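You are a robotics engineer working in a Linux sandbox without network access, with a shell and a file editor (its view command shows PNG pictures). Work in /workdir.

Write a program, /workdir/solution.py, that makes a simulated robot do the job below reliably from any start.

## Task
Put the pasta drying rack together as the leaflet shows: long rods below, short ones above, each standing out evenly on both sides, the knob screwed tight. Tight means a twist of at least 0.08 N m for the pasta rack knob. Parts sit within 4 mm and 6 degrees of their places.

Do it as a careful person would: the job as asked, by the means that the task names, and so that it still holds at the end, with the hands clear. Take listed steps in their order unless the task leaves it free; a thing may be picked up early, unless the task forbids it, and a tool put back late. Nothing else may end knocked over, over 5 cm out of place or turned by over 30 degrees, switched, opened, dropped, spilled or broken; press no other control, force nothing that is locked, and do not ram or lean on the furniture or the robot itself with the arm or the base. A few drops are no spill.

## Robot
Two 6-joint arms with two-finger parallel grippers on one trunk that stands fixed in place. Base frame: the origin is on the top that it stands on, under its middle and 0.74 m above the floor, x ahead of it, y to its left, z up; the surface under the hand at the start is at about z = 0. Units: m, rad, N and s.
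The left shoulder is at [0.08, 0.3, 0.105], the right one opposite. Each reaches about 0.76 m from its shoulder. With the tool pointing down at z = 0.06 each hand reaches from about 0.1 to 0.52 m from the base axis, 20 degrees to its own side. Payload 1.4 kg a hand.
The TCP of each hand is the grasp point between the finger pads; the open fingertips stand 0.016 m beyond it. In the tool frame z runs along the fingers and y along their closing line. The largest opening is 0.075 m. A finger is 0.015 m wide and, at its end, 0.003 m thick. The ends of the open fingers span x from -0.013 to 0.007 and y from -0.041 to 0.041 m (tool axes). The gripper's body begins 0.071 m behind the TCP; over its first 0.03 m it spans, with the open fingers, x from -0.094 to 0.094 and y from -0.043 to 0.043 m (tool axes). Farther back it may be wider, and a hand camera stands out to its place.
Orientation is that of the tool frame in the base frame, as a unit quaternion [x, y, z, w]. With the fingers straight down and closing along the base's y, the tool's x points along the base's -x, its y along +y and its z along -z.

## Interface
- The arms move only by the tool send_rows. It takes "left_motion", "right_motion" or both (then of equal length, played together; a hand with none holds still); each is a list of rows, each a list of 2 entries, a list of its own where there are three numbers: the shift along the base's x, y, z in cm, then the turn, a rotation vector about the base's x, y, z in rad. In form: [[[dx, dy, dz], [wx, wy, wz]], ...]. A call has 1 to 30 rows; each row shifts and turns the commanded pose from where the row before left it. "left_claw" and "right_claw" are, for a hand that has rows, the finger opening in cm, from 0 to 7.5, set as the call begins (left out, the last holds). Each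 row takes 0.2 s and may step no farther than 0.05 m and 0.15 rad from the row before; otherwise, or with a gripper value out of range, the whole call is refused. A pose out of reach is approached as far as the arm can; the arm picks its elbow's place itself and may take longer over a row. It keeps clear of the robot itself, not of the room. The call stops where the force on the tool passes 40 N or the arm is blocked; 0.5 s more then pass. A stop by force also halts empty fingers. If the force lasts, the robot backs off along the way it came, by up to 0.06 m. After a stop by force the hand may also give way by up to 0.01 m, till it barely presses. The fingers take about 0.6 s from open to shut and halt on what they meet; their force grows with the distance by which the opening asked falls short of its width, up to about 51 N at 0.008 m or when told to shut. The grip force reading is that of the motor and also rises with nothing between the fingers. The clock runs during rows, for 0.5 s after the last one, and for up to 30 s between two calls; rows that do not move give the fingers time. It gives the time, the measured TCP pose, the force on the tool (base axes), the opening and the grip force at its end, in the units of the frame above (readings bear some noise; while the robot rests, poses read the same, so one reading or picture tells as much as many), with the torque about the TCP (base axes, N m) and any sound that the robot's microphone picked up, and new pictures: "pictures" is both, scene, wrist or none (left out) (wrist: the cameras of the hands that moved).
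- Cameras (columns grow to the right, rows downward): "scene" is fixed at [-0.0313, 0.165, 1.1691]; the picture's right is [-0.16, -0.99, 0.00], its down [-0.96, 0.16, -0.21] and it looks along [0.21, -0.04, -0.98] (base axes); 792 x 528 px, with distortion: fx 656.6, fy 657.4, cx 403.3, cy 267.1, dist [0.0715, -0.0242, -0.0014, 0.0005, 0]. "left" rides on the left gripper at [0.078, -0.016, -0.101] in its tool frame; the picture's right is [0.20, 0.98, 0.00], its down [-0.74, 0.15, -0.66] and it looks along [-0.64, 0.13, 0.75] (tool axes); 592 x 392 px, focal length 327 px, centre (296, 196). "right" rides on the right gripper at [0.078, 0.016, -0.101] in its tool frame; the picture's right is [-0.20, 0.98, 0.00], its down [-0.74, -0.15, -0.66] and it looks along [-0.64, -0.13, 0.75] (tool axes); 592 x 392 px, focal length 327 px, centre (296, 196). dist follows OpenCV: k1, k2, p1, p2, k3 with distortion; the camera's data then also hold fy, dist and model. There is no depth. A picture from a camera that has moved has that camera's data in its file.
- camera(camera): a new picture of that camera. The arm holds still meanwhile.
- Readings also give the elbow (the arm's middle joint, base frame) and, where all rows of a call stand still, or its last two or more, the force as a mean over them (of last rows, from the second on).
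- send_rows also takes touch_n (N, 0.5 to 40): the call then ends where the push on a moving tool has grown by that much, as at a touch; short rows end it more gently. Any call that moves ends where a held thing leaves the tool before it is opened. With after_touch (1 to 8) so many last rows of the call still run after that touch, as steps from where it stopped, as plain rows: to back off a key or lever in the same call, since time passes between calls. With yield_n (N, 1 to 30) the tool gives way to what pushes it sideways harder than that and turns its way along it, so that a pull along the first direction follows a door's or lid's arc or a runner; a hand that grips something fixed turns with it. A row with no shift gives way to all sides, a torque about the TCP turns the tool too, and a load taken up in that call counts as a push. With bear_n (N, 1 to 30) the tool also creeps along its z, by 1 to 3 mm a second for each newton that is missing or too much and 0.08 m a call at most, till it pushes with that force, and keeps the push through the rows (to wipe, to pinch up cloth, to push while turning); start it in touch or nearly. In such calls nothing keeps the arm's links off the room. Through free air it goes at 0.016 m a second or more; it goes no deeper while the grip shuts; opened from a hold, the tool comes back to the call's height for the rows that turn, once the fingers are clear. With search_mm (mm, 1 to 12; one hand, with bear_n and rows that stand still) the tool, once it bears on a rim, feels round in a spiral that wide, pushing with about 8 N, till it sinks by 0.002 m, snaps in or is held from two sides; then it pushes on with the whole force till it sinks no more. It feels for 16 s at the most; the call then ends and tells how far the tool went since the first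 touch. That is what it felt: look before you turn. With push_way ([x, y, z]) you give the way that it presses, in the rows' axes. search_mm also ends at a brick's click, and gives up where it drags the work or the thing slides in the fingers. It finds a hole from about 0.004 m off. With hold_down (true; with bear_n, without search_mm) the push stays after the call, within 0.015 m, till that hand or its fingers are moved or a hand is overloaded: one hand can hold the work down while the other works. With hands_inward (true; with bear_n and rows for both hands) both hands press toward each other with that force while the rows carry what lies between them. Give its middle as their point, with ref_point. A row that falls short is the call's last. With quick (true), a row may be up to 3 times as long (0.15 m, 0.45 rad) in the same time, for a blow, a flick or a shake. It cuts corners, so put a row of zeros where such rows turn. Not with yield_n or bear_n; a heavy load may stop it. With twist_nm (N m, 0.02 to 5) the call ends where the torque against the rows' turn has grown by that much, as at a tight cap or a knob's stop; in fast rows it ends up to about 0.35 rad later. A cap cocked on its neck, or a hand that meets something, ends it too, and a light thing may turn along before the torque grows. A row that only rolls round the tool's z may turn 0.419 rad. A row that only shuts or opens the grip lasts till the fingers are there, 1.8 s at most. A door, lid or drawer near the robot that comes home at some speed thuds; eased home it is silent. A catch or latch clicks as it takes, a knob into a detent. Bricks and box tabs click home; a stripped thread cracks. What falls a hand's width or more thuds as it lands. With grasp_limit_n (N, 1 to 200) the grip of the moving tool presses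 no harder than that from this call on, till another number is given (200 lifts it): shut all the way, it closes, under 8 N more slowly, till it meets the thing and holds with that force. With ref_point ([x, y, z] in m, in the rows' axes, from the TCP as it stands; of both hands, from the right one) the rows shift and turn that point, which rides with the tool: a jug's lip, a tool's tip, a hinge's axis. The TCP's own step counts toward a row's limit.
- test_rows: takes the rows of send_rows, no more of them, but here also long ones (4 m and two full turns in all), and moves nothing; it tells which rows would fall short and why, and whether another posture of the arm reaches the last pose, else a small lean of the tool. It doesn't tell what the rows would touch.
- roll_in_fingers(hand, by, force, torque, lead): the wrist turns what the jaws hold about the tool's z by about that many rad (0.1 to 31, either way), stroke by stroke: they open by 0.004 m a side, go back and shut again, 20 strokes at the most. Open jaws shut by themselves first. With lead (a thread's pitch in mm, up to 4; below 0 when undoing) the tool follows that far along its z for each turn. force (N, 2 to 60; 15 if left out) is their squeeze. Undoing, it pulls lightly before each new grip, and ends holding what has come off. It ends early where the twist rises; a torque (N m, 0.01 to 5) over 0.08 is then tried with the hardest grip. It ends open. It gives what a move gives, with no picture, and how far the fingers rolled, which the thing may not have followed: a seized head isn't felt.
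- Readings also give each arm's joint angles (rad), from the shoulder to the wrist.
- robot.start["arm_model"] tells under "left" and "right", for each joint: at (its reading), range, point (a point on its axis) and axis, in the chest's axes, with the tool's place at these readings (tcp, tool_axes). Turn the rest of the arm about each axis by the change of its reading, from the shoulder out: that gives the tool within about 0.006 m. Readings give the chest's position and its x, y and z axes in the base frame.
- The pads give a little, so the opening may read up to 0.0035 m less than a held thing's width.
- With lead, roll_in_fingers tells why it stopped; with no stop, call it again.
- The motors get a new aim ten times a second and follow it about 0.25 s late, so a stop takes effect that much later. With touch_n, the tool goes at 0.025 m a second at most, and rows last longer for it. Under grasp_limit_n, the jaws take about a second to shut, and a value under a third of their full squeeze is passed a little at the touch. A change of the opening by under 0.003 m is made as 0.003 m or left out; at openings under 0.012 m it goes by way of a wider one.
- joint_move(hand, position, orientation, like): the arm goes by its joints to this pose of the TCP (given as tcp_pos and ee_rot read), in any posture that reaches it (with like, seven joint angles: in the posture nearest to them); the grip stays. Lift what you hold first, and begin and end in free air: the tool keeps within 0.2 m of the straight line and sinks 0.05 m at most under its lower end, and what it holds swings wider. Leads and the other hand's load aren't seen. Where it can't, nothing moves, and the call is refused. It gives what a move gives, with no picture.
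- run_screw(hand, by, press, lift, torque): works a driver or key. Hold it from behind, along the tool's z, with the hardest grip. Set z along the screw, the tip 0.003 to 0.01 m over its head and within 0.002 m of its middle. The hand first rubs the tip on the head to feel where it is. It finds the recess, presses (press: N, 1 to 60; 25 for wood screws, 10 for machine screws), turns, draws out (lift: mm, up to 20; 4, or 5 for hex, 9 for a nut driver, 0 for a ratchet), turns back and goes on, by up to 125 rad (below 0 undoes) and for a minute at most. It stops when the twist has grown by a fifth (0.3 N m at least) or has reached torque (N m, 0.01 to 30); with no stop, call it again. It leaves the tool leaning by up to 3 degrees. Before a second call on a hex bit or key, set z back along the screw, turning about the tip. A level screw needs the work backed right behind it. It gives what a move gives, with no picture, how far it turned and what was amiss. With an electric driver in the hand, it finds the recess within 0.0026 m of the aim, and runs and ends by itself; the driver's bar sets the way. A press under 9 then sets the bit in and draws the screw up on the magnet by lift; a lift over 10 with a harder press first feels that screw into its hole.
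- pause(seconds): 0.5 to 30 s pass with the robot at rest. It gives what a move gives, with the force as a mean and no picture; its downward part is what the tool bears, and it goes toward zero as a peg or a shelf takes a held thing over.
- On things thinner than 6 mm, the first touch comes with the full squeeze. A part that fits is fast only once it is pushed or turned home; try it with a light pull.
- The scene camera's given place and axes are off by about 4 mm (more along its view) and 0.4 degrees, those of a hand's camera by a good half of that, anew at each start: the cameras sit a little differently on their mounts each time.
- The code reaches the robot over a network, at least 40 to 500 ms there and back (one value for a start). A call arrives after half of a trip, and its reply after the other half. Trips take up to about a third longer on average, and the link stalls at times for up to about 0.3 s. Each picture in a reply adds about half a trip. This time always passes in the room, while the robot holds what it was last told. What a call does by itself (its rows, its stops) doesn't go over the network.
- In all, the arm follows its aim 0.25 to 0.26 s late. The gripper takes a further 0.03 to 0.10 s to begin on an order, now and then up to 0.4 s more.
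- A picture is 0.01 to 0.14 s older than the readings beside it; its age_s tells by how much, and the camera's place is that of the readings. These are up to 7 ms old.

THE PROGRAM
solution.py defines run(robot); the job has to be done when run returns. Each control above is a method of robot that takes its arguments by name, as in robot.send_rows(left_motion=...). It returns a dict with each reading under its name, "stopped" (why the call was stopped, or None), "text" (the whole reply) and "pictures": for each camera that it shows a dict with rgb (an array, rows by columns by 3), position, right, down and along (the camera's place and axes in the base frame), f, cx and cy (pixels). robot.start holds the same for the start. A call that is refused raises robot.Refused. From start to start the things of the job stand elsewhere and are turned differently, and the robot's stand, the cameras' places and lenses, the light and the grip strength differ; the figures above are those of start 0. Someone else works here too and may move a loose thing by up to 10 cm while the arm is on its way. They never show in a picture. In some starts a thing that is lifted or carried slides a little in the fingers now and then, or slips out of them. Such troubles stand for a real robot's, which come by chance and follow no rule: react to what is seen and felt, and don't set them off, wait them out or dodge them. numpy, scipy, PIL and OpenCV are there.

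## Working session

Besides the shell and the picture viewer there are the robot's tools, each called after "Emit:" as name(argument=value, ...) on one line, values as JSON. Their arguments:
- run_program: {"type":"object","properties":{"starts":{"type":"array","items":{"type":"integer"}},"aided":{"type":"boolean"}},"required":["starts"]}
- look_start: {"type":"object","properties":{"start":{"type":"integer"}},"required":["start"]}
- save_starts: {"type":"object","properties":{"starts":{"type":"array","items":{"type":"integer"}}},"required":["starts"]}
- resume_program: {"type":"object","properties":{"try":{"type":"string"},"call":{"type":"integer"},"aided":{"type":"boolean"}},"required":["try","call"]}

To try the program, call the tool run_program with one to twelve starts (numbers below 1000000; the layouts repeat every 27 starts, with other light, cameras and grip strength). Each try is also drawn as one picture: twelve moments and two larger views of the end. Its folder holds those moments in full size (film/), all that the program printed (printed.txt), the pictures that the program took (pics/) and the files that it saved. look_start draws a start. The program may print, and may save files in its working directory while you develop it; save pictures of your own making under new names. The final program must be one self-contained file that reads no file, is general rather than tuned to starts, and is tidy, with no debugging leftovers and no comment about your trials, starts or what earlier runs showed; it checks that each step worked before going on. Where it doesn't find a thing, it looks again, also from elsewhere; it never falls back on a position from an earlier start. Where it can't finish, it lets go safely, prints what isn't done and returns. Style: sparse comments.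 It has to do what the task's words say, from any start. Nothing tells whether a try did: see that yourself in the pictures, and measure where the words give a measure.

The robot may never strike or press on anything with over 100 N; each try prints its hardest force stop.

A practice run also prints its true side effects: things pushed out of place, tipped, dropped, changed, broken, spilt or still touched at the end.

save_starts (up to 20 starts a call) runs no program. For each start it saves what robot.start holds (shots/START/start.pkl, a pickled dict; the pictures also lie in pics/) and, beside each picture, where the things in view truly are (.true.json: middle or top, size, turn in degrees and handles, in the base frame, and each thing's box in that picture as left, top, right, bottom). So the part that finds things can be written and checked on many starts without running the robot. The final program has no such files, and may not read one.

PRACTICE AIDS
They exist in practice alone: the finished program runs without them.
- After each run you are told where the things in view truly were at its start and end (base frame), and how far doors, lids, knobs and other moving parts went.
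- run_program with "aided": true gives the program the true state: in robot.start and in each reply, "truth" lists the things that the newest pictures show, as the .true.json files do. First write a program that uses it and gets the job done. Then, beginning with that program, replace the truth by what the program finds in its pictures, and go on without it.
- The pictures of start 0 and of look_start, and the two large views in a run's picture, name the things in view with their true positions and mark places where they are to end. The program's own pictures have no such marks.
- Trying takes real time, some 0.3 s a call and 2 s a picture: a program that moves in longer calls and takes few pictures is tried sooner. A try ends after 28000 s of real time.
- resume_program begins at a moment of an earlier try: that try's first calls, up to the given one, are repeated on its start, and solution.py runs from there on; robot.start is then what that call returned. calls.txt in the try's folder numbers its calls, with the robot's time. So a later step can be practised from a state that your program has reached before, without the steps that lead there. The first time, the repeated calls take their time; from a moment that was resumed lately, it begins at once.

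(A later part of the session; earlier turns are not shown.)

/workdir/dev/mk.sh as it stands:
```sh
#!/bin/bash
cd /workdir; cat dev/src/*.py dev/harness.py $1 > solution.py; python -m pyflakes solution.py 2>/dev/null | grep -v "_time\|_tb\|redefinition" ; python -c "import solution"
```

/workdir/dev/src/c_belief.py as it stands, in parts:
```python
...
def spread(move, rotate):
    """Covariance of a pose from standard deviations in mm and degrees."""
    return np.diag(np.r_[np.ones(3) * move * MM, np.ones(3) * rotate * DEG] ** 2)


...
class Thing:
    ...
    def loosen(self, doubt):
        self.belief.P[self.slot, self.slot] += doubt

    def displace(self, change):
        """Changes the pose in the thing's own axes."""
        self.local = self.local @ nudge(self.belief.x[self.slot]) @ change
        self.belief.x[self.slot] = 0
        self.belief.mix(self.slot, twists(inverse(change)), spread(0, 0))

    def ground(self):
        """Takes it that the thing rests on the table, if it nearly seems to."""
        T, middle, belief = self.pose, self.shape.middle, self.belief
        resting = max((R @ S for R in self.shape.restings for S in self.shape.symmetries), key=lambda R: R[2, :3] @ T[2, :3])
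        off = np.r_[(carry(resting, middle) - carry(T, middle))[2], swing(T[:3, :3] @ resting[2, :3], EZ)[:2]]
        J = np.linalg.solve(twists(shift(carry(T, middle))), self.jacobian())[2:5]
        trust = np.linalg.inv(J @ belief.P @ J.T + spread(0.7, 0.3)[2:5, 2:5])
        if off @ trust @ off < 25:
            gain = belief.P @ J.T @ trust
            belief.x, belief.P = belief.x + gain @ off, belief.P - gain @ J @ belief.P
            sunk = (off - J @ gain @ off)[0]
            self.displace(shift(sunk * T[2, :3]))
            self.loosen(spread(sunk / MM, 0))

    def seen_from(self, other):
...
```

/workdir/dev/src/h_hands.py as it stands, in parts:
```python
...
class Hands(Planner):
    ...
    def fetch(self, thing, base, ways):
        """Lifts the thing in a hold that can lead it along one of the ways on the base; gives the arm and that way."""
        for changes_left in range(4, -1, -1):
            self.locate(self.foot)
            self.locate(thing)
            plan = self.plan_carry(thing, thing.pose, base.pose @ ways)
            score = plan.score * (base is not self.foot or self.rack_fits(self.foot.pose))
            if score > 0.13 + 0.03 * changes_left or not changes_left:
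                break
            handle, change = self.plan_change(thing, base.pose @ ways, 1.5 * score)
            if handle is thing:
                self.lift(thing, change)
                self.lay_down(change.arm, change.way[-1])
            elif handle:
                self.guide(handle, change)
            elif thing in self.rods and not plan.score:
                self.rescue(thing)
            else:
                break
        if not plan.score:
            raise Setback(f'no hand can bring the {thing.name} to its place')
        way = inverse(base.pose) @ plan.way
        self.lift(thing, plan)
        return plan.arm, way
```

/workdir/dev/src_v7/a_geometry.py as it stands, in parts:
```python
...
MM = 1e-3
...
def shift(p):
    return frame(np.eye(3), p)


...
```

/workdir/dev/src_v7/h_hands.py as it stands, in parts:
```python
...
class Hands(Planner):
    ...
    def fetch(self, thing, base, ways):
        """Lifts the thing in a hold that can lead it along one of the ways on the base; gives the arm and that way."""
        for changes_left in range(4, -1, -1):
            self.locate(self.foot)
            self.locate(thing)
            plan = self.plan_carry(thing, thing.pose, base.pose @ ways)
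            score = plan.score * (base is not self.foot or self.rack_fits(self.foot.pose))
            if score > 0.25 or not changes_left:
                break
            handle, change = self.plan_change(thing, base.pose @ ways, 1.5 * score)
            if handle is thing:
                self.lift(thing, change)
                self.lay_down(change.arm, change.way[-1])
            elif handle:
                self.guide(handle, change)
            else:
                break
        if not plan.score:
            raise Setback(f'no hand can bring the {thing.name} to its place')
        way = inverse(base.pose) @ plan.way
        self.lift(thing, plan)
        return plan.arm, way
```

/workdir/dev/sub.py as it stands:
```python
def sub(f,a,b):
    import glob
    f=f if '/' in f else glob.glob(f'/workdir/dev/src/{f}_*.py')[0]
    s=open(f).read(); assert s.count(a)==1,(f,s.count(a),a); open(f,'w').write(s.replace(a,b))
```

```bash
cd /workdir; cat > /tmp/e.py <<'E'
exec(open('/workdir/dev/sub.py').read())
sub('c',"""            belief.x, belief.P = belief.x + gain @ off, belief.P - gain @ J @ belief.P
""","""            belief.x, belief.P = belief.x + gain @ off, belief.P - gain @ J @ belief.P
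            sunk = (off - J @ gain @ off)[0]
            self.displace(shift(sunk * T[2, :3]))
            self.loosen(spread(sunk / MM, 0))
""")
sub('h',"if score > 0.25 or not changes_left:","if score > 0.13 + 0.03 * changes_left or not changes_left:")
E
grep -q "sunk" dev/src/c_belief.py || python /tmp/e.py; grep -n "sunk\|changes_left" dev/src/*.py | cut -c1-140
(timeout 1100 python dev/t79.py 0 30 > /tmp/a.txt 2>&1 &) ; (timeout 1100 python dev/t79.py 30 60 > /tmp/b.txt 2>&1 &) ; sleep 560; cat /tmp/a.txt /tmp/b.txt | cut -c1-200
```

```text
dev/src/c_belief.py:106:            sunk = (off - J @ gain @ off)[0]
dev/src/c_belief.py:107:            self.displace(shift(sunk * T[2, :3]))
dev/src/c_belief.py:108:            self.loosen(spread(sunk / MM, 0))
dev/src/h_hands.py:258:        for changes_left in range(4, -1, -1):
dev/src/h_hands.py:263:            if score > 0.13 + 0.03 * changes_left or not changes_left:
0 OK   6 [ 0.39 -0.26] [ 0.57 -0.66] -16 kR33 LAY sR15 LAY sL41 34s
1 OK   6 [0.39 0.24] [ 0.65 -0.04] 20 sR25 5s
2 OK   3 [ 0.39 -0.26] [ 0.11 -0.44] -96 kR33 LAY lR43 5s
3 OK   3 [0.3  0.04] [0.22 0.28] -127 lL29 3s
4 OK   6 [0.38 0.04] [0.39 0.42] 32 sL35 5s
5 OK   6 [0.33 0.04] [0.56 0.05] 115 sL26 LAY sL44 66s
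6 OK   6 [0.36 0.34] [0.29 0.14] 150 <p 9cm 0> sL44 14s
7 OK   6 [0.23 0.06] [ 0.67 -0.17] 64 <s 6cm 0> sR24 41s
8 OK   3 [0.38 0.04] [ 0.22 -0.15] 74 lL32 4s
9 OK   6 [0.27 0.09] [ 0.63 -0.29] 175 sR34 2s
10 OK   6 [0.35 0.09] [ 0.59 -0.  ] 24 <p 4cm 0> sR26 78s
11 OK   3 [0.32 0.25] [0.17 0.59] 28 kL33 LAY lL44 !!the long rod does not get even!! 12s
12 OK   3 [0.28 0.04] [ 0.65 -0.21] 72 <l 6cm 0> lR26 40s
13 OK   6 [0.31 0.23] [0.08 0.56] 35 <p 0cm 25> sL44 10s
14 OK   6 [0.22 0.06] [ 0.53 -0.29] -101 sR29 4s
15 OK   6 [0.23 0.06] [ 0.57 -0.06] 18 sR34 3s
16 OK   6 [0.21 0.08] [ 0.45 -0.21] -9 <p 9cm 25> sR44 13s
17 OK   6 [0.35 0.12] [ 0.21 -0.04] 172 <p 7cm 50> sR44 14s
18 OK   3 [0.31 0.29] [0.43 0.21] 49 <p 6cm 25> lL44 12s
19 OK   3 [ 0.39 -0.04] [ 0.64 -0.22] 24 <p 0cm 25> lR33 11s
20 OK   3 [0.31 0.26] [ 0.33 -0.11] 40 <p 3cm 75> lR44 12s
21 OK   6 [ 0.35 -0.08] [0.15 0.32] -89 <s 12cm 0> <p 7cm 0> sL43 39s
22 OK   3 [0.32 0.06] [ 0.2  -0.27] -98 lR44 3s
23 OK   6 [ 0.27 -0.08] [ 0.46 -0.38] 46 sR32 2s
24 OK   3 [ 0.25 -0.01] [0.19 0.16] 176 <p 8cm 0> lL43 10s
25 OK   3 [ 0.26 -0.02] [ 0.55 -0.32] 91 lR11 LAY lR43 37s
26 OK   3 [ 0.29 -0.27] [ 0.38 -0.4 ] 26 kR65 LAY <p 3cm 75> lR44 18s
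27 OK   6 [ 0.27 -0.08] [ 0.62 -0.24] 142 <p 0cm 25> sR26 LAY sR44 54s
30 OK   3 [0.23 0.05] [ 0.34 -0.27] -122 <p 3cm 75> lR44 10s
31 OK   6 [0.21 0.08] [ 0.49 -0.19] 21 <p 9cm 25> sR44 15s
32 OK   3 [ 0.38 -0.18] [ 0.63 -0.35] -139 kR65 LAY <p 15cm 0> lR26 42s
33 OK   3 [ 0.26 -0.27] [0.42 0.05] 102 kR65 LAY lL33 13s
34 OK   3 [0.28 0.15] [ 0.63 -0.16] 155 <p 6cm 0> lR26 23s
35 OK   3 [0.23 0.08] [ 0.57 -0.21] 33 <p 4cm 25> lR35 15s
36 OK   3 [0.31 0.05] [ 0.61 -0.15] 57 lR25 3s
37 OK   6 [0.22 0.06] [ 0.48 -0.29] -78 sR44 2s
38 OK   3 [0.22 0.04] [ 0.64 -0.33] -25 <p 3cm 25> lR26 21s
39 OK   6 [0.37 0.16] [ 0.4  -0.13] 123 <p 0cm 25> sR44 19s
40 OK   6 [ 0.39 -0.04] [ 0.15 -0.35] -104 sR23 LAY sR44 33s
41 OK   6 [ 0.29 -0.06] [ 0.59 -0.18] -155 <p 0cm 50> sR34 15s
42 OK   6 [0.26 0.06] [0.14 0.44] -55 sL26 3s
43 OK   6 [ 0.26 -0.02] [ 0.43 -0.24] -58 <p 0cm 50> sR44 14s
44 OK   3 [0.33 0.04] [ 0.65 -0.04] 17 <p 0cm 25> <p 0cm 25> lR25 !!the long rod does not get even!! 70s
45 OK   6 [0.32 0.23] [0.39 0.45] -41 sL35 4s
46 OK   6 [ 0.26 -0.02] [ 0.64 -0.35] -108 <s 12cm 0> sR24 48s
47 OK   6 [0.26 0.06] [ 0.66 -0.09] 80 <s 12cm 0> sR24 57s
48 OK   3 [0.29 0.19] [0.44 0.26] -81 kL16 LAY <p 7cm 25> lL43 11s
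49 OK   3 [0.25 0.12] [ 0.47 -0.24] -49 <p 4cm 25> lR43 13s
50 OK   6 [ 0.24 -0.02] [0.58 0.08] 30 <p 8cm 0> sL28 43s
51 OK   6 [0.31 0.05] [ 0.37 -0.07] -135 sR25 2s
52 OK   6 [0.37 0.16] [0.41 0.53] 160 <p 0cm 25> sL35 18s
53 OK   3 [0.32 0.06] [ 0.51 -0.08] 14 lR33 2s
54 OK   3 [ 0.29 -0.05] [ 0.39 -0.38] -128 lR44 2s
```

```bash
cd /workdir; pkill -f t79.py; dev/mk.sh dev/x10.py; TRACE=1 TRIES=2 timeout 300 python dev/dry.py 11 2>&1 | tail -2 | cut -c1-200
```

```text
11 <f 0cm 40> pR59 lL85 lL71 <p 0cm 50> lL77 <p 0cm 50> lL77 sR76 sR72 sR25 kR39 LAY kL21 orbit90l | sim 1049 pics 168 cpu 82
```

```bash
cd /workdir; ls runs | tail -2; cat dev/src/*.py dev/harness.py dev/x10.py | cmp - solution.py && echo "dev build current"
```

```text
038_start134
039_start134
dev build current
```

Emit:
run_program(starts=[125,134,116,118,128,132,120,115,60,28], aided=true)

```text
start 125: the program ran to its end; ended at 1759 s after 639 calls; force stops 0; side effects: none; picture: runs/040_start125/film.png
truly, at the start (base frame, m): pasta rack foot middle [0.288, -0.056, 0.015], turned -45.0 degrees; pasta rack post middle [0.447, -0.357, 0.017], turned -130.0 degrees; long drying rod middle [0.224, 0.299, 0.018], turned -104.0 degrees; long drying rod middle [0.269, 0.287, 0.018], turned -104.0 degrees; long drying rod middle [0.313, 0.276, 0.018], turned -104.0 degrees; long drying rod middle [0.358, 0.264, 0.018], turned -104.0 degrees; short drying rod middle [0.207, -0.395, 0.018], turned -66.0 degrees; short drying rod middle [0.249, -0.376, 0.018], turned -66.0 degrees; short drying rod middle [0.291, -0.357, 0.018], turned -66.0 degrees; pasta rack knob middle [0.572, -0.392, 0.016], turned 141.0 degrees; long rod rest middle [0.291, 0.281, 0.009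], turned -104.0 degrees; pasta rack leaflet middle [0.55, 0.186, 0.133], turned -95.0 degrees; short rod rest middle [0.249, -0.376, 0.009], turned -66.0 degrees
truly, at the end (base frame, m): pasta rack foot middle [0.259, -0.061, 0.015], turned 131.0 degrees; pasta rack post middle [0.259, -0.061, 0.144], turned -50.0 degrees; long drying rod middle [0.259, -0.06, 0.139], turned 42.0 degrees; long drying rod middle [0.259, -0.06, 0.166], turned -95.0 degrees; long drying rod middle [0.258, -0.06, 0.085], turned -49.0 degrees; long drying rod middle [0.26, -0.061, 0.112], turned -3.0 degrees; short drying rod middle [0.26, -0.06, 0.247], turned -139.0 degrees; short drying rod middle [0.26, -0.061, 0.22], turned 175.0 degrees; short drying rod middle [0.258, -0.059, 0.193], turned 130.0 degrees; pasta rack knob middle [0.259, -0.061, 0.281], turned 96.0 degrees; short rod rest middle [0.25, -0.376, 0.009], turned -66.0 degrees; long rod rest middle [0.292, 0.281, 0.009], turned -105.0 degrees; pasta rack leaflet middle [0.561, 0.182, 0.133], turned -94.0 degrees

start 134: the program ran to its end; ended at 1514 s after 470 calls; force stops 0; side effects: none; picture: runs/040_start134/film.png
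truly, at the start (base frame, m): pasta rack foot middle [0.375, 0.159, 0.015], turned -101.0 degrees; pasta rack post middle [0.437, -0.094, 0.017], turned -122.0 degrees; long drying rod middle [0.176, 0.491, 0.018], turned -113.0 degrees; long drying rod middle [0.219, 0.473, 0.018], turned -113.0 degrees; long drying rod middle [0.261, 0.455, 0.018], turned -113.0 degrees; long drying rod middle [0.303, 0.436, 0.018], turned -113.0 degrees; short drying rod middle [0.243, -0.092, 0.018], turned -84.0 degrees; short drying rod middle [0.289, -0.087, 0.018], turned -84.0 degrees; short drying rod middle [0.335, -0.083, 0.018], turned -84.0 degrees; pasta rack knob middle [0.081, -0.114, 0.016], turned 64.0 degrees; long rod rest middle [0.24, 0.464, 0.009], turned -113.0 degrees; short rod rest middle [0.289, -0.087, 0.009], turned -84.0 degrees
truly, at the end (base frame, m): pasta rack foot middle [0.377, 0.153, 0.015], turned -53.0 degrees; pasta rack post middle [0.377, 0.153, 0.144], turned 127.0 degrees; long drying rod middle [0.377, 0.152, 0.139], turned 37.0 degrees; long drying rod middle [0.377, 0.153, 0.166], turned -98.0 degrees; long drying rod middle [0.376, 0.152, 0.112], turned 172.0 degrees; long drying rod middle [0.377, 0.153, 0.085], turned 128.0 degrees; short drying rod middle [0.376, 0.153, 0.247], turned -143.0 degrees; pasta rack knob middle [0.038, -0.152, 0.016], turned 63.0 degrees; long rod rest middle [0.24, 0.464, 0.009], turned -113.0 degrees; short rod rest middle [0.289, -0.087, 0.009], turned -82.0 degrees; pasta rack leaflet middle [0.628, 0.347, 0.133], turned -84.0 degrees
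the knob is not where it was seen; trying again
no hand can bring the knob to its place; trying again
no hand can bring the knob to its place; trying again
no hand can bring the knob to its place; trying again
no hand can bring the knob to its place; trying again
no hand can bring the knob to its place; trying again
no hand can bring the knob to its place; trying again
Not done (no hand can bring the knob to its place): the knob, the last check of the rods.

start 116: the program ran to its end; ended at 1856 s after 652 calls; force stops 0; side effects: none; picture: runs/040_start116/film.png
truly, at the start (base frame, m): pasta rack foot middle [0.289, -0.047, 0.015], turned -22.0 degrees; pasta rack post middle [0.443, -0.4, 0.017], turned -120.0 degrees; long drying rod middle [0.222, 0.267, 0.018], turned -89.0 degrees; long drying rod middle [0.268, 0.267, 0.018], turned -89.0 degrees; long drying rod middle [0.314, 0.268, 0.018], turned -89.0 degrees; long drying rod middle [0.36, 0.269, 0.018], turned -89.0 degrees; short drying rod middle [0.26, -0.299, 0.018], turned -94.0 degrees; short drying rod middle [0.306, -0.302, 0.018], turned -94.0 degrees; short drying rod middle [0.352, -0.305, 0.018], turned -94.0 degrees; pasta rack knob middle [0.188, -0.264, 0.016], turned 68.0 degrees; short rod rest middle [0.306, -0.302, 0.009], turned -94.0 degrees; long rod rest middle [0.291, 0.268, 0.009], turned -89.0 degrees; pasta rack leaflet middle [0.583, 0.047, 0.133], turned -93.0 degrees
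truly, at the end (base frame, m): pasta rack foot middle [0.337, 0.018, 0.015], turned -91.0 degrees; pasta rack post middle [0.337, 0.018, 0.144], turned -92.0 degrees; long drying rod middle [0.337, 0.016, 0.085], turned 88.0 degrees; long drying rod middle [0.337, 0.018, 0.139], turned 178.0 degrees; long drying rod middle [0.338, 0.019, 0.166], turned -138.0 degrees; long drying rod middle [0.337, 0.018, 0.112], turned -47.0 degrees; short drying rod middle [0.336, 0.018, 0.247], turned 177.0 degrees; short drying rod middle [0.337, 0.017, 0.22], turned 134.0 degrees; short drying rod middle [0.337, 0.016, 0.193], turned 88.0 degrees; pasta rack knob middle [0.337, 0.018, 0.281], turned 85.0 degrees; short rod rest middle [0.307, -0.301, 0.009], turned -93.0 degrees; long rod rest middle [0.291, 0.268, 0.009], turned -89.0 degrees
the knob is not where it was seen; trying again

start 118: the program ran to its end; ended at 1976 s after 687 calls; force stops 0; side effects: none; picture: runs/040_start118/film.png
truly, at the start (base frame, m): pasta rack foot middle [0.313, 0.05, 0.015], turned -72.0 degrees; pasta rack post middle [0.424, -0.307, 0.017], turned -139.0 degrees; long drying rod middle [0.213, 0.364, 0.018], turned -101.0 degrees; long drying rod middle [0.259, 0.355, 0.018], turned -101.0 degrees; long drying rod middle [0.304, 0.347, 0.018], turned -101.0 degrees; long drying rod middle [0.349, 0.338, 0.018], turned -101.0 degrees; short drying rod middle [0.197, -0.232, 0.018], turned -99.0 degrees; short drying rod middle [0.243, -0.239, 0.018], turned -99.0 degrees; short drying rod middle [0.288, -0.247, 0.018], turned -99.0 degrees; pasta rack knob middle [0.632, -0.253, 0.016], turned 106.0 degrees; long rod rest middle [0.281, 0.351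, 0.009], turned -101.0 degrees; pasta rack leaflet middle [0.563, 0.217, 0.133], turned -88.0 degrees; short rod rest middle [0.243, -0.239, 0.009], turned -99.0 degrees
truly, at the end (base frame, m): pasta rack foot middle [0.331, 0.049, 0.015], turned 179.0 degrees; pasta rack post middle [0.331, 0.049, 0.144], turned -2.0 degrees; long drying rod middle [0.331, 0.049, 0.112], turned 42.0 degrees; long drying rod middle [0.331, 0.049, 0.139], turned 88.0 degrees; long drying rod middle [0.33, 0.049, 0.085], turned -1.0 degrees; long drying rod middle [0.33, 0.05, 0.166], turned -48.0 degrees; short drying rod middle [0.331, 0.049, 0.247], turned -92.0 degrees; short drying rod middle [0.33, 0.048, 0.22], turned 43.0 degrees; short drying rod middle [0.332, 0.049, 0.193], turned -3.0 degrees; pasta rack knob middle [0.331, 0.049, 0.281], turned -73.0 degrees; long rod rest middle [0.282, 0.351, 0.009], turned -101.0 degrees; short rod rest middle [0.242, -0.239, 0.009], turned -99.0 degrees; pasta rack leaflet middle [0.563, 0.217, 0.133], turned -88.0 degrees

start 128: the program ran to its end; ended at 1769 s after 657 calls; force stops 0; side effects: none; picture: runs/040_start128/film.png
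truly, at the start (base frame, m): pasta rack foot middle [0.321, 0.056, 0.015], turned 172.0 degrees; pasta rack post middle [0.547, -0.185, 0.017], turned -136.0 degrees; long drying rod middle [0.218, 0.358, 0.018], turned -69.0 degrees; long drying rod middle [0.261, 0.374, 0.018], turned -69.0 degrees; long drying rod middle [0.304, 0.391, 0.018], turned -69.0 degrees; long drying rod middle [0.347, 0.407, 0.018], turned -69.0 degrees; short drying rod middle [0.32, -0.253, 0.018], turned -71.0 degrees; short drying rod middle [0.364, -0.238, 0.018], turned -71.0 degrees; short drying rod middle [0.408, -0.223, 0.018], turned -71.0 degrees; pasta rack knob middle [0.334, -0.403, 0.016], turned -128.0 degrees; short rod rest middle [0.364, -0.238, 0.009], turned -71.0 degrees; long rod rest middle [0.282, 0.382, 0.009], turned -69.0 degrees; pasta rack leaflet middle [0.644, 0.35, 0.133], turned -97.0 degrees
truly, at the end (base frame, m): pasta rack foot middle [0.319, 0.089, 0.015], turned 27.0 degrees; pasta rack post middle [0.319, 0.089, 0.144], turned -154.0 degrees; long drying rod middle [0.319, 0.089, 0.166], turned 162.0 degrees; long drying rod middle [0.319, 0.09, 0.139], turned -64.0 degrees; long drying rod middle [0.319, 0.089, 0.112], turned -110.0 degrees; long drying rod middle [0.318, 0.089, 0.085], turned -155.0 degrees; short drying rod middle [0.319, 0.09, 0.193], turned -155.0 degrees; short drying rod middle [0.318, 0.09, 0.247], turned -65.0 degrees; short drying rod middle [0.319, 0.089, 0.22], turned 70.0 degrees; pasta rack knob middle [0.319, 0.089, 0.281], turned -44.0 degrees; short rod rest middle [0.362, -0.238, 0.009], turned -72.0 degrees; long rod rest middle [0.282, 0.382, 0.009], turned -69.0 degrees

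start 132: the program ran to its end; ended at 2174 s after 757 calls; force stops 0; side effects: none; picture: runs/040_start132/film.png
truly, at the start (base frame, m): pasta rack foot middle [0.315, 0.23, 0.015], turned 115.0 degrees; pasta rack post middle [0.41, -0.097, 0.017], turned -128.0 degrees; long drying rod middle [0.139, 0.531, 0.018], turned -73.0 degrees; long drying rod middle [0.183, 0.545, 0.018], turned -73.0 degrees; long drying rod middle [0.227, 0.559, 0.018], turned -73.0 degrees; long drying rod middle [0.271, 0.573, 0.018], turned -73.0 degrees; short drying rod middle [0.21, -0.017, 0.018], turned -120.0 degrees; short drying rod middle [0.25, -0.04, 0.018], turned -120.0 degrees; short drying rod middle [0.29, -0.063, 0.018], turned -120.0 degrees; pasta rack knob middle [0.485, 0.049, 0.016], turned -71.0 degrees; short rod rest middle [0.25, -0.04, 0.009], turned -120.0 degrees; pasta rack leaflet middle [0.582, 0.566, 0.133], turned -82.0 degrees; long rod rest middle [0.205, 0.552, 0.009], turned -73.0 degrees
truly, at the end (base frame, m): pasta rack foot middle [0.375, 0.235, 0.015], turned -124.0 degrees; pasta rack post middle [0.375, 0.235, 0.144], turned -125.0 degrees; long drying rod middle [0.375, 0.235, 0.139], turned -35.0 degrees; long drying rod middle [0.375, 0.235, 0.085], turned -125.0 degrees; long drying rod middle [0.375, 0.234, 0.112], turned -81.0 degrees; long drying rod middle [0.373, 0.235, 0.166], turned 8.0 degrees; short drying rod middle [0.375, 0.235, 0.22], turned 100.0 degrees; short drying rod middle [0.373, 0.236, 0.247], turned -36.0 degrees; short drying rod middle [0.375, 0.235, 0.193], turned -126.0 degrees; pasta rack knob middle [0.375, 0.235, 0.281], turned 162.0 degrees
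the long rod was not held deep enough; trying again

start 120: the program ran to its end; ended at 2334 s after 791 calls; force stops 0; side effects: none; picture: runs/040_start120/film.png
truly, at the start (base frame, m): pasta rack foot middle [0.393, 0.245, 0.015], turned 178.0 degrees; pasta rack post middle [0.401, -0.09, 0.017], turned -129.0 degrees; long drying rod middle [0.2, 0.56, 0.018], turned -82.0 degrees; long drying rod middle [0.246, 0.567, 0.018], turned -82.0 degrees; long drying rod middle [0.291, 0.573, 0.018], turned -82.0 degrees; long drying rod middle [0.337, 0.58, 0.018], turned -82.0 degrees; short drying rod middle [0.182, 0.069, 0.018], turned -119.0 degrees; short drying rod middle [0.223, 0.047, 0.018], turned -119.0 degrees; short drying rod middle [0.263, 0.025, 0.018], turned -119.0 degrees; pasta rack knob middle [0.262, -0.211, 0.016], turned 141.0 degrees; pasta rack leaflet middle [0.636, 0.472, 0.133], turned -95.0 degrees; short rod rest middle [0.223, 0.047, 0.009], turned -119.0 degrees; long rod rest middle [0.268, 0.57, 0.009], turned -82.0 degrees
truly, at the end (base frame, m): pasta rack foot middle [0.398, 0.199, 0.015], turned 93.0 degrees; pasta rack post middle [0.398, 0.199, 0.144], turned -86.0 degrees; long drying rod middle [0.398, 0.199, 0.112], turned -42.0 degrees; long drying rod middle [0.398, 0.199, 0.166], turned 49.0 degrees; long drying rod middle [0.4, 0.199, 0.139], turned 4.0 degrees; long drying rod middle [0.397, 0.198, 0.085], turned 94.0 degrees; short drying rod middle [0.399, 0.197, 0.22], turned -41.0 degrees; short drying rod middle [0.398, 0.199, 0.193], turned -86.0 degrees; short drying rod middle [0.397, 0.199, 0.247], turned -176.0 degrees; pasta rack knob middle [0.398, 0.199,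 0.281], turned 142.0 degrees; short rod rest middle [0.222, 0.048, 0.009], turned -120.0 degrees; long rod rest middle [0.267, 0.57, 0.009], turned -81.0 degrees
the short rod was not held deep enough; trying again

start 115: the program ran to its end; ended at 2018 s after 710 calls; force stops 0; side effects: none; picture: runs/040_start115/film.png
truly, at the start (base frame, m): pasta rack foot middle [0.198, 0.002, 0.015], turned 59.0 degrees; pasta rack post middle [0.517, -0.246, 0.017], turned -150.0 degrees; long drying rod middle [0.204, 0.309, 0.018], turned -100.0 degrees; long drying rod middle [0.249, 0.301, 0.018], turned -100.0 degrees; long drying rod middle [0.294, 0.293, 0.018], turned -100.0 degrees; long drying rod middle [0.34, 0.285, 0.018], turned -100.0 degrees; short drying rod middle [0.25, -0.248, 0.018], turned -99.0 degrees; short drying rod middle [0.295, -0.255, 0.018], turned -99.0 degrees; short drying rod middle [0.341, -0.262, 0.018], turned -99.0 degrees; pasta rack knob middle [0.293, -0.435, 0.016], turned 43.0 degrees; short rod rest middle [0.295, -0.255, 0.009], turned -99.0 degrees; long rod rest middle [0.272, 0.297, 0.009], turned -100.0 degrees; pasta rack leaflet middle [0.587, 0.222, 0.133], turned -108.0 degrees
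truly, at the end (base frame, m): pasta rack foot middle [0.238, 0.014, 0.015], turned -6.0 degrees; pasta rack post middle [0.238, 0.014, 0.144], turned -7.0 degrees; long drying rod middle [0.238, 0.013, 0.139], turned -97.0 degrees; long drying rod middle [0.239, 0.013, 0.166], turned 127.0 degrees; long drying rod middle [0.238, 0.013, 0.112], turned 37.0 degrees; long drying rod middle [0.239, 0.014, 0.085], turned -8.0 degrees; short drying rod middle [0.237, 0.012, 0.22], turned -143.0 degrees; short drying rod middle [0.238, 0.013, 0.247], turned -98.0 degrees; short drying rod middle [0.24, 0.013, 0.193], turned 173.0 degrees; pasta rack knob middle [0.238, 0.014, 0.281], turned 17.0 degrees; short rod rest middle [0.296, -0.255, 0.009], turned -98.0 degrees; long rod rest middle [0.273, 0.297, 0.009], turned -99.0 degrees; pasta rack leaflet middle [0.587, 0.222, 0.133], turned -108.0 degrees
the left arm stopped: stopped in row 8 (left hand): the held thing left the tool; the commanded pose is now the measured one; trying again

start 60: the program ran to its end; ended at 1814 s after 673 calls; force stops 0; side effects: none; picture: runs/040_start60/film.png
truly, at the start (base frame, m): pasta rack foot middle [0.191, 0.043, 0.015], turned -59.0 degrees; pasta rack post middle [0.458, -0.225, 0.017], turned -139.0 degrees; long drying rod middle [0.213, 0.342, 0.018], turned -76.0 degrees; long drying rod middle [0.258, 0.353, 0.018], turned -76.0 degrees; long drying rod middle [0.302, 0.364, 0.018], turned -76.0 degrees; long drying rod middle [0.347, 0.375, 0.018], turned -76.0 degrees; short drying rod middle [0.253, -0.223, 0.018], turned -124.0 degrees; short drying rod middle [0.291, -0.249, 0.018], turned -124.0 degrees; short drying rod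 middle [0.329, -0.275, 0.018], turned -124.0 degrees; pasta rack knob middle [0.356, -0.495, 0.016], turned 121.0 degrees; short rod rest middle [0.291, -0.249, 0.009], turned -124.0 degrees; long rod rest middle [0.28, 0.359, 0.009], turned -76.0 degrees; pasta rack leaflet middle [0.598, 0.163, 0.133], turned -77.0 degrees
truly, at the end (base frame, m): pasta rack foot middle [0.224, 0.05, 0.015], turned 164.0 degrees; pasta rack post middle [0.224, 0.05, 0.144], turned -17.0 degrees; long drying rod middle [0.224, 0.05, 0.112], turned -150.0 degrees; long drying rod middle [0.224, 0.05, 0.166], turned -61.0 degrees; long drying rod middle [0.224, 0.05, 0.139], turned -107.0 degrees; long drying rod middle [0.224, 0.05, 0.085], turned 164.0 degrees; short drying rod middle [0.223, 0.05, 0.247], turned 73.0 degrees; short drying rod middle [0.225, 0.051, 0.22], turned 28.0 degrees; short drying rod middle [0.223, 0.05, 0.193], turned 164.0 degrees; pasta rack knob middle [0.224, 0.05, 0.281], turned -79.0 degrees; long rod rest middle [0.278, 0.358, 0.009], turned -76.0 degrees; short rod rest middle [0.291, -0.249, 0.009], turned -124.0 degrees; pasta rack leaflet middle [0.598, 0.163, 0.133], turned -77.0 degrees

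start 28: the program ran to its end; ended at 2310 s after 793 calls; force stops 0; side effects: none; picture: runs/040_start28/film.png
truly, at the start (base frame, m): pasta rack foot middle [0.217, 0.146, 0.015], turned 161.0 degrees; pasta rack post middle [0.555, -0.116, 0.017], turned -121.0 degrees; long drying rod middle [0.266, 0.446, 0.018], turned -103.0 degrees; long drying rod middle [0.31, 0.435, 0.018], turned -103.0 degrees; long drying rod middle [0.355, 0.424, 0.018], turned -103.0 degrees; long drying rod middle [0.4, 0.414, 0.018], turned -103.0 degrees; short drying rod middle [0.143, -0.141, 0.018], turned -57.0 degrees; short drying rod middle [0.182, -0.116, 0.018], turned -57.0 degrees; short drying rod middle [0.22, -0.091, 0.018], turned -57.0 degrees; pasta rack knob middle [0.291, -0.343, 0.016], turned -105.0 degrees; pasta rack leaflet middle [0.581, 0.303, 0.133], turned -97.0 degrees; long rod rest middle [0.333, 0.43, 0.009], turned -103.0 degrees; short rod rest middle [0.182, -0.116, 0.009], turned -57.0 degrees
truly, at the end (base frame, m): pasta rack foot middle [0.282, 0.18, 0.015], turned 11.0 degrees; pasta rack post middle [0.282, 0.18, 0.144], turned -170.0 degrees; long drying rod middle [0.28, 0.179, 0.112], turned 55.0 degrees; long drying rod middle [0.282, 0.181, 0.139], turned 100.0 degrees; long drying rod middle [0.282, 0.18, 0.166], turned 145.0 degrees; long drying rod middle [0.28, 0.18, 0.085], turned 10.0 degrees; short drying rod middle [0.282, 0.18, 0.22], turned 55.0 degrees; short drying rod middle [0.281, 0.18, 0.247], turned 100.0 degrees; short drying rod middle [0.281, 0.18, 0.193], turned -169.0 degrees; pasta rack knob middle [0.282, 0.18, 0.281], turned 140.0 degrees; long rod rest middle [0.333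, 0.43, 0.009], turned -103.0 degrees; short rod rest middle [0.183, -0.115, 0.009], turned -56.0 degrees; pasta rack leaflet middle [0.581, 0.303, 0.133], turned -97.0 degrees
```

```bash
cd /workdir; wc -l dev/src/*.py; ls runs/040_start134; tail -60 runs/040_start134/log.txt
```

```text
   190 dev/src/a_geometry.py
   278 dev/src/b_shapes.py
   190 dev/src/c_belief.py
   320 dev/src/d_vision.py
   128 dev/src/e_arm.py
   268 dev/src/f_cell.py
   176 dev/src/g_survey.py
   281 dev/src/h_hands.py
   340 dev/src/i_job.py
  2171 total
calls.txt
ck_fit_post.pkl
ck_fit_rod0.pkl
ck_fit_rod1.pkl
ck_fit_rod2.pkl
ck_fit_rod3.pkl
ck_fit_rod4.pkl
ck_fit_rod5.pkl
ck_fit_rod6.pkl
ck_stand_clear.pkl
ck_survey.pkl
dbg
film
film.png
log.txt
pics
printed.txt
solution.py
[466 1485s]    fit 168.26 left surprise 3 knob n73 0.37/0.00 d5.5
[466 1485s]    fit 168.27 left surprise 5 knob n71 0.55/0.00 d7.5
[466 1485s]    fit 168.28 left surprise 4 knob n68 0.16/0.00 d13.3
[466 1485s]    fit 168.29 left surprise 3 knob n68 0.41/0.00 d10.5
[466 1485s]    fit 168.30 left surprise 1 knob n70 0.77/0.00 d5.0
[466 1485s]    fit 168.31 left surprise 1 knob n72 0.36/0.00 d5.8
[466 1485s]    fit 168.32 left surprise 18 knob n71 0.73/0.00 d5.7
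[466 1485s]    fit 168.33 left surprise 2 knob n67 0.16/0.00 d9.9
[466 1485s]    fit 168.34 left surprise 10 knob n67 0.54/0.00 d11.2
[466 1485s]    fit 168.35 left surprise 1 knob n69 0.38/0.00 d5.7
[466 1485s]    fit 168.36 left surprise 4 knob n67 0.43/0.00 d1.4
[466 1485s]    fit 168.37 left surprise 2 knob n67 0.45/0.00 d2.4
[466 1485s]    fit 168.38 left surprise 3 knob n69 0.41/0.00 d1.1
[466 1485s]    fit 168.39 left surprise 0 knob n66 1.00/0.00 d3.0
[466 1485s]    fit 168.40 left surprise 0 knob n66 1.00/0.00 d3.0
[468 1492s]    fit 169.1 right surprise 2 knob n19 1.00/0.00 d2.3
[468 1492s]    fit 169.2 right surprise 2 knob n19 1.00/0.00 d2.3
[468 1492s]    fit 169.3 right surprise 0 knob n20 1.00/0.00 d3.0
[468 1492s]    fit 169.4 right surprise 0 knob n20 1.00/0.00 d3.0
[468 1492s]    fit 169.5 right surprise 2 knob n22 0.82/0.00 d6.9
[468 1492s]    fit 169.6 right surprise 2 knob n22 0.82/0.00 d6.9
[468 1492s]    fit 169.7 right surprise 1 knob n19 0.89/0.00 d5.5
[468 1492s]    fit 169.8 right surprise 1 knob n19 0.89/0.00 d5.5
[468 1492s]    fit 169.9 right surprise 1 knob n22 0.55/0.00 d5.9
[468 1492s]    fit 169.10 right surprise 0 knob n23 0.52/0.00 d6.1
[468 1492s]    fit 169.11 right surprise 1 knob n22 0.59/0.00 d6.1
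[468 1492s]    fit 169.12 right surprise 4 knob n25 0.36/0.00 d5.6
[468 1492s]    fit 169.13 right surprise 3 knob n25 0.44/0.00 d4.3
[468 1492s]    fit 169.14 right surprise 4 knob n25 0.48/0.00 d8.2
[468 1492s]    fit 169.15 right surprise 1 knob n26 0.69/0.00 d7.5
[468 1492s]    fit 169.16 right surprise 1 knob n26 0.65/0.00 d7.6
[468 1492s]    fit 169.17 right surprise 1 knob n25 0.64/0.00 d8.4
[468 1492s]    fit 169.18 right surprise 1 knob n27 0.48/0.00 d7.0
[468 1492s]    fit 169.19 right surprise 1 knob n23 0.83/0.00 d8.9
[468 1492s]    fit 169.20 right surprise 4 knob n17 0.94/0.00 d5.6
[468 1492s]    fit 169.21 right surprise 4 knob n17 0.94/0.00 d5.5
[468 1492s]    fit 169.22 right surprise 8 knob n20 0.90/0.00 d5.1
[468 1492s]    fit 169.23 right surprise 11 knob n21 0.90/0.00 d4.8
[468 1492s]    fit 169.24 right surprise 1 knob n24 0.42/0.00 d5.2
[468 1492s]    fit 169.25 right surprise 0 knob n22 0.64/0.00 d2.8
[468 1492s]    fit 169.26 right surprise 0 knob n26 0.27/0.00 d5.6
[468 1492s]    fit 169.27 right surprise 1 knob n25 0.40/0.00 d4.3
[468 1492s]    fit 169.28 right surprise 1 knob n25 0.44/0.00 d3.6
[468 1492s]    fit 169.29 right surprise 3 knob n23 0.57/0.00 d2.2
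[468 1492s]    fit 169.30 right surprise 0 knob n23 0.65/0.00 d4.7
[468 1492s]    fit 169.31 right surprise 0 knob n23 0.70/0.00 d5.1
[468 1492s]    fit 169.32 right surprise 1 knob n26 0.54/0.00 d4.7
[468 1492s]    fit 169.33 right surprise 1 knob n23 0.83/0.00 d5.6
[468 1492s]    fit 169.34 right surprise 1 knob n22 0.86/0.00 d4.8
[468 1492s]    fit 169.35 right surprise 6 knob n22 0.64/0.00 d4.8
[468 1492s]    fit 169.36 right surprise 7 knob n21 0.67/0.00 d4.0
[468 1492s]    fit 169.37 right surprise 5 knob n21 0.81/0.00 d2.7
[468 1492s]    fit 169.38 right surprise 2 knob n19 1.00/0.00 d2.3
[468 1492s]    fit 169.39 right surprise 2 knob n19 1.00/0.00 d2.3
[468 1492s] study done True [  38.6 -153.     0.     0.    -0.2   -1.5]
[468 1492s] SETBACK no hand can bring the knob to its place @ run/attempt/attempt/fit_knob/start_knob/fetch 
      TRUTH foot(377,153,15 y-53 t0) lrod(377,152,139 y37 t36) lrod(377,153,166 y-98 t54) lrod(376,152,112 y172 t18) lrod(377,153,85 y128 t36) srod(376,153,247 y-143 t72) srod(377,153,220 y172 t72) srod(377,152,193 y-53 t54) knob(38,-152,16 y63 t0)
[468 1492s] park left
[469 1509s] park right
[470 1514s] CHECKPOINT stand_clear
```

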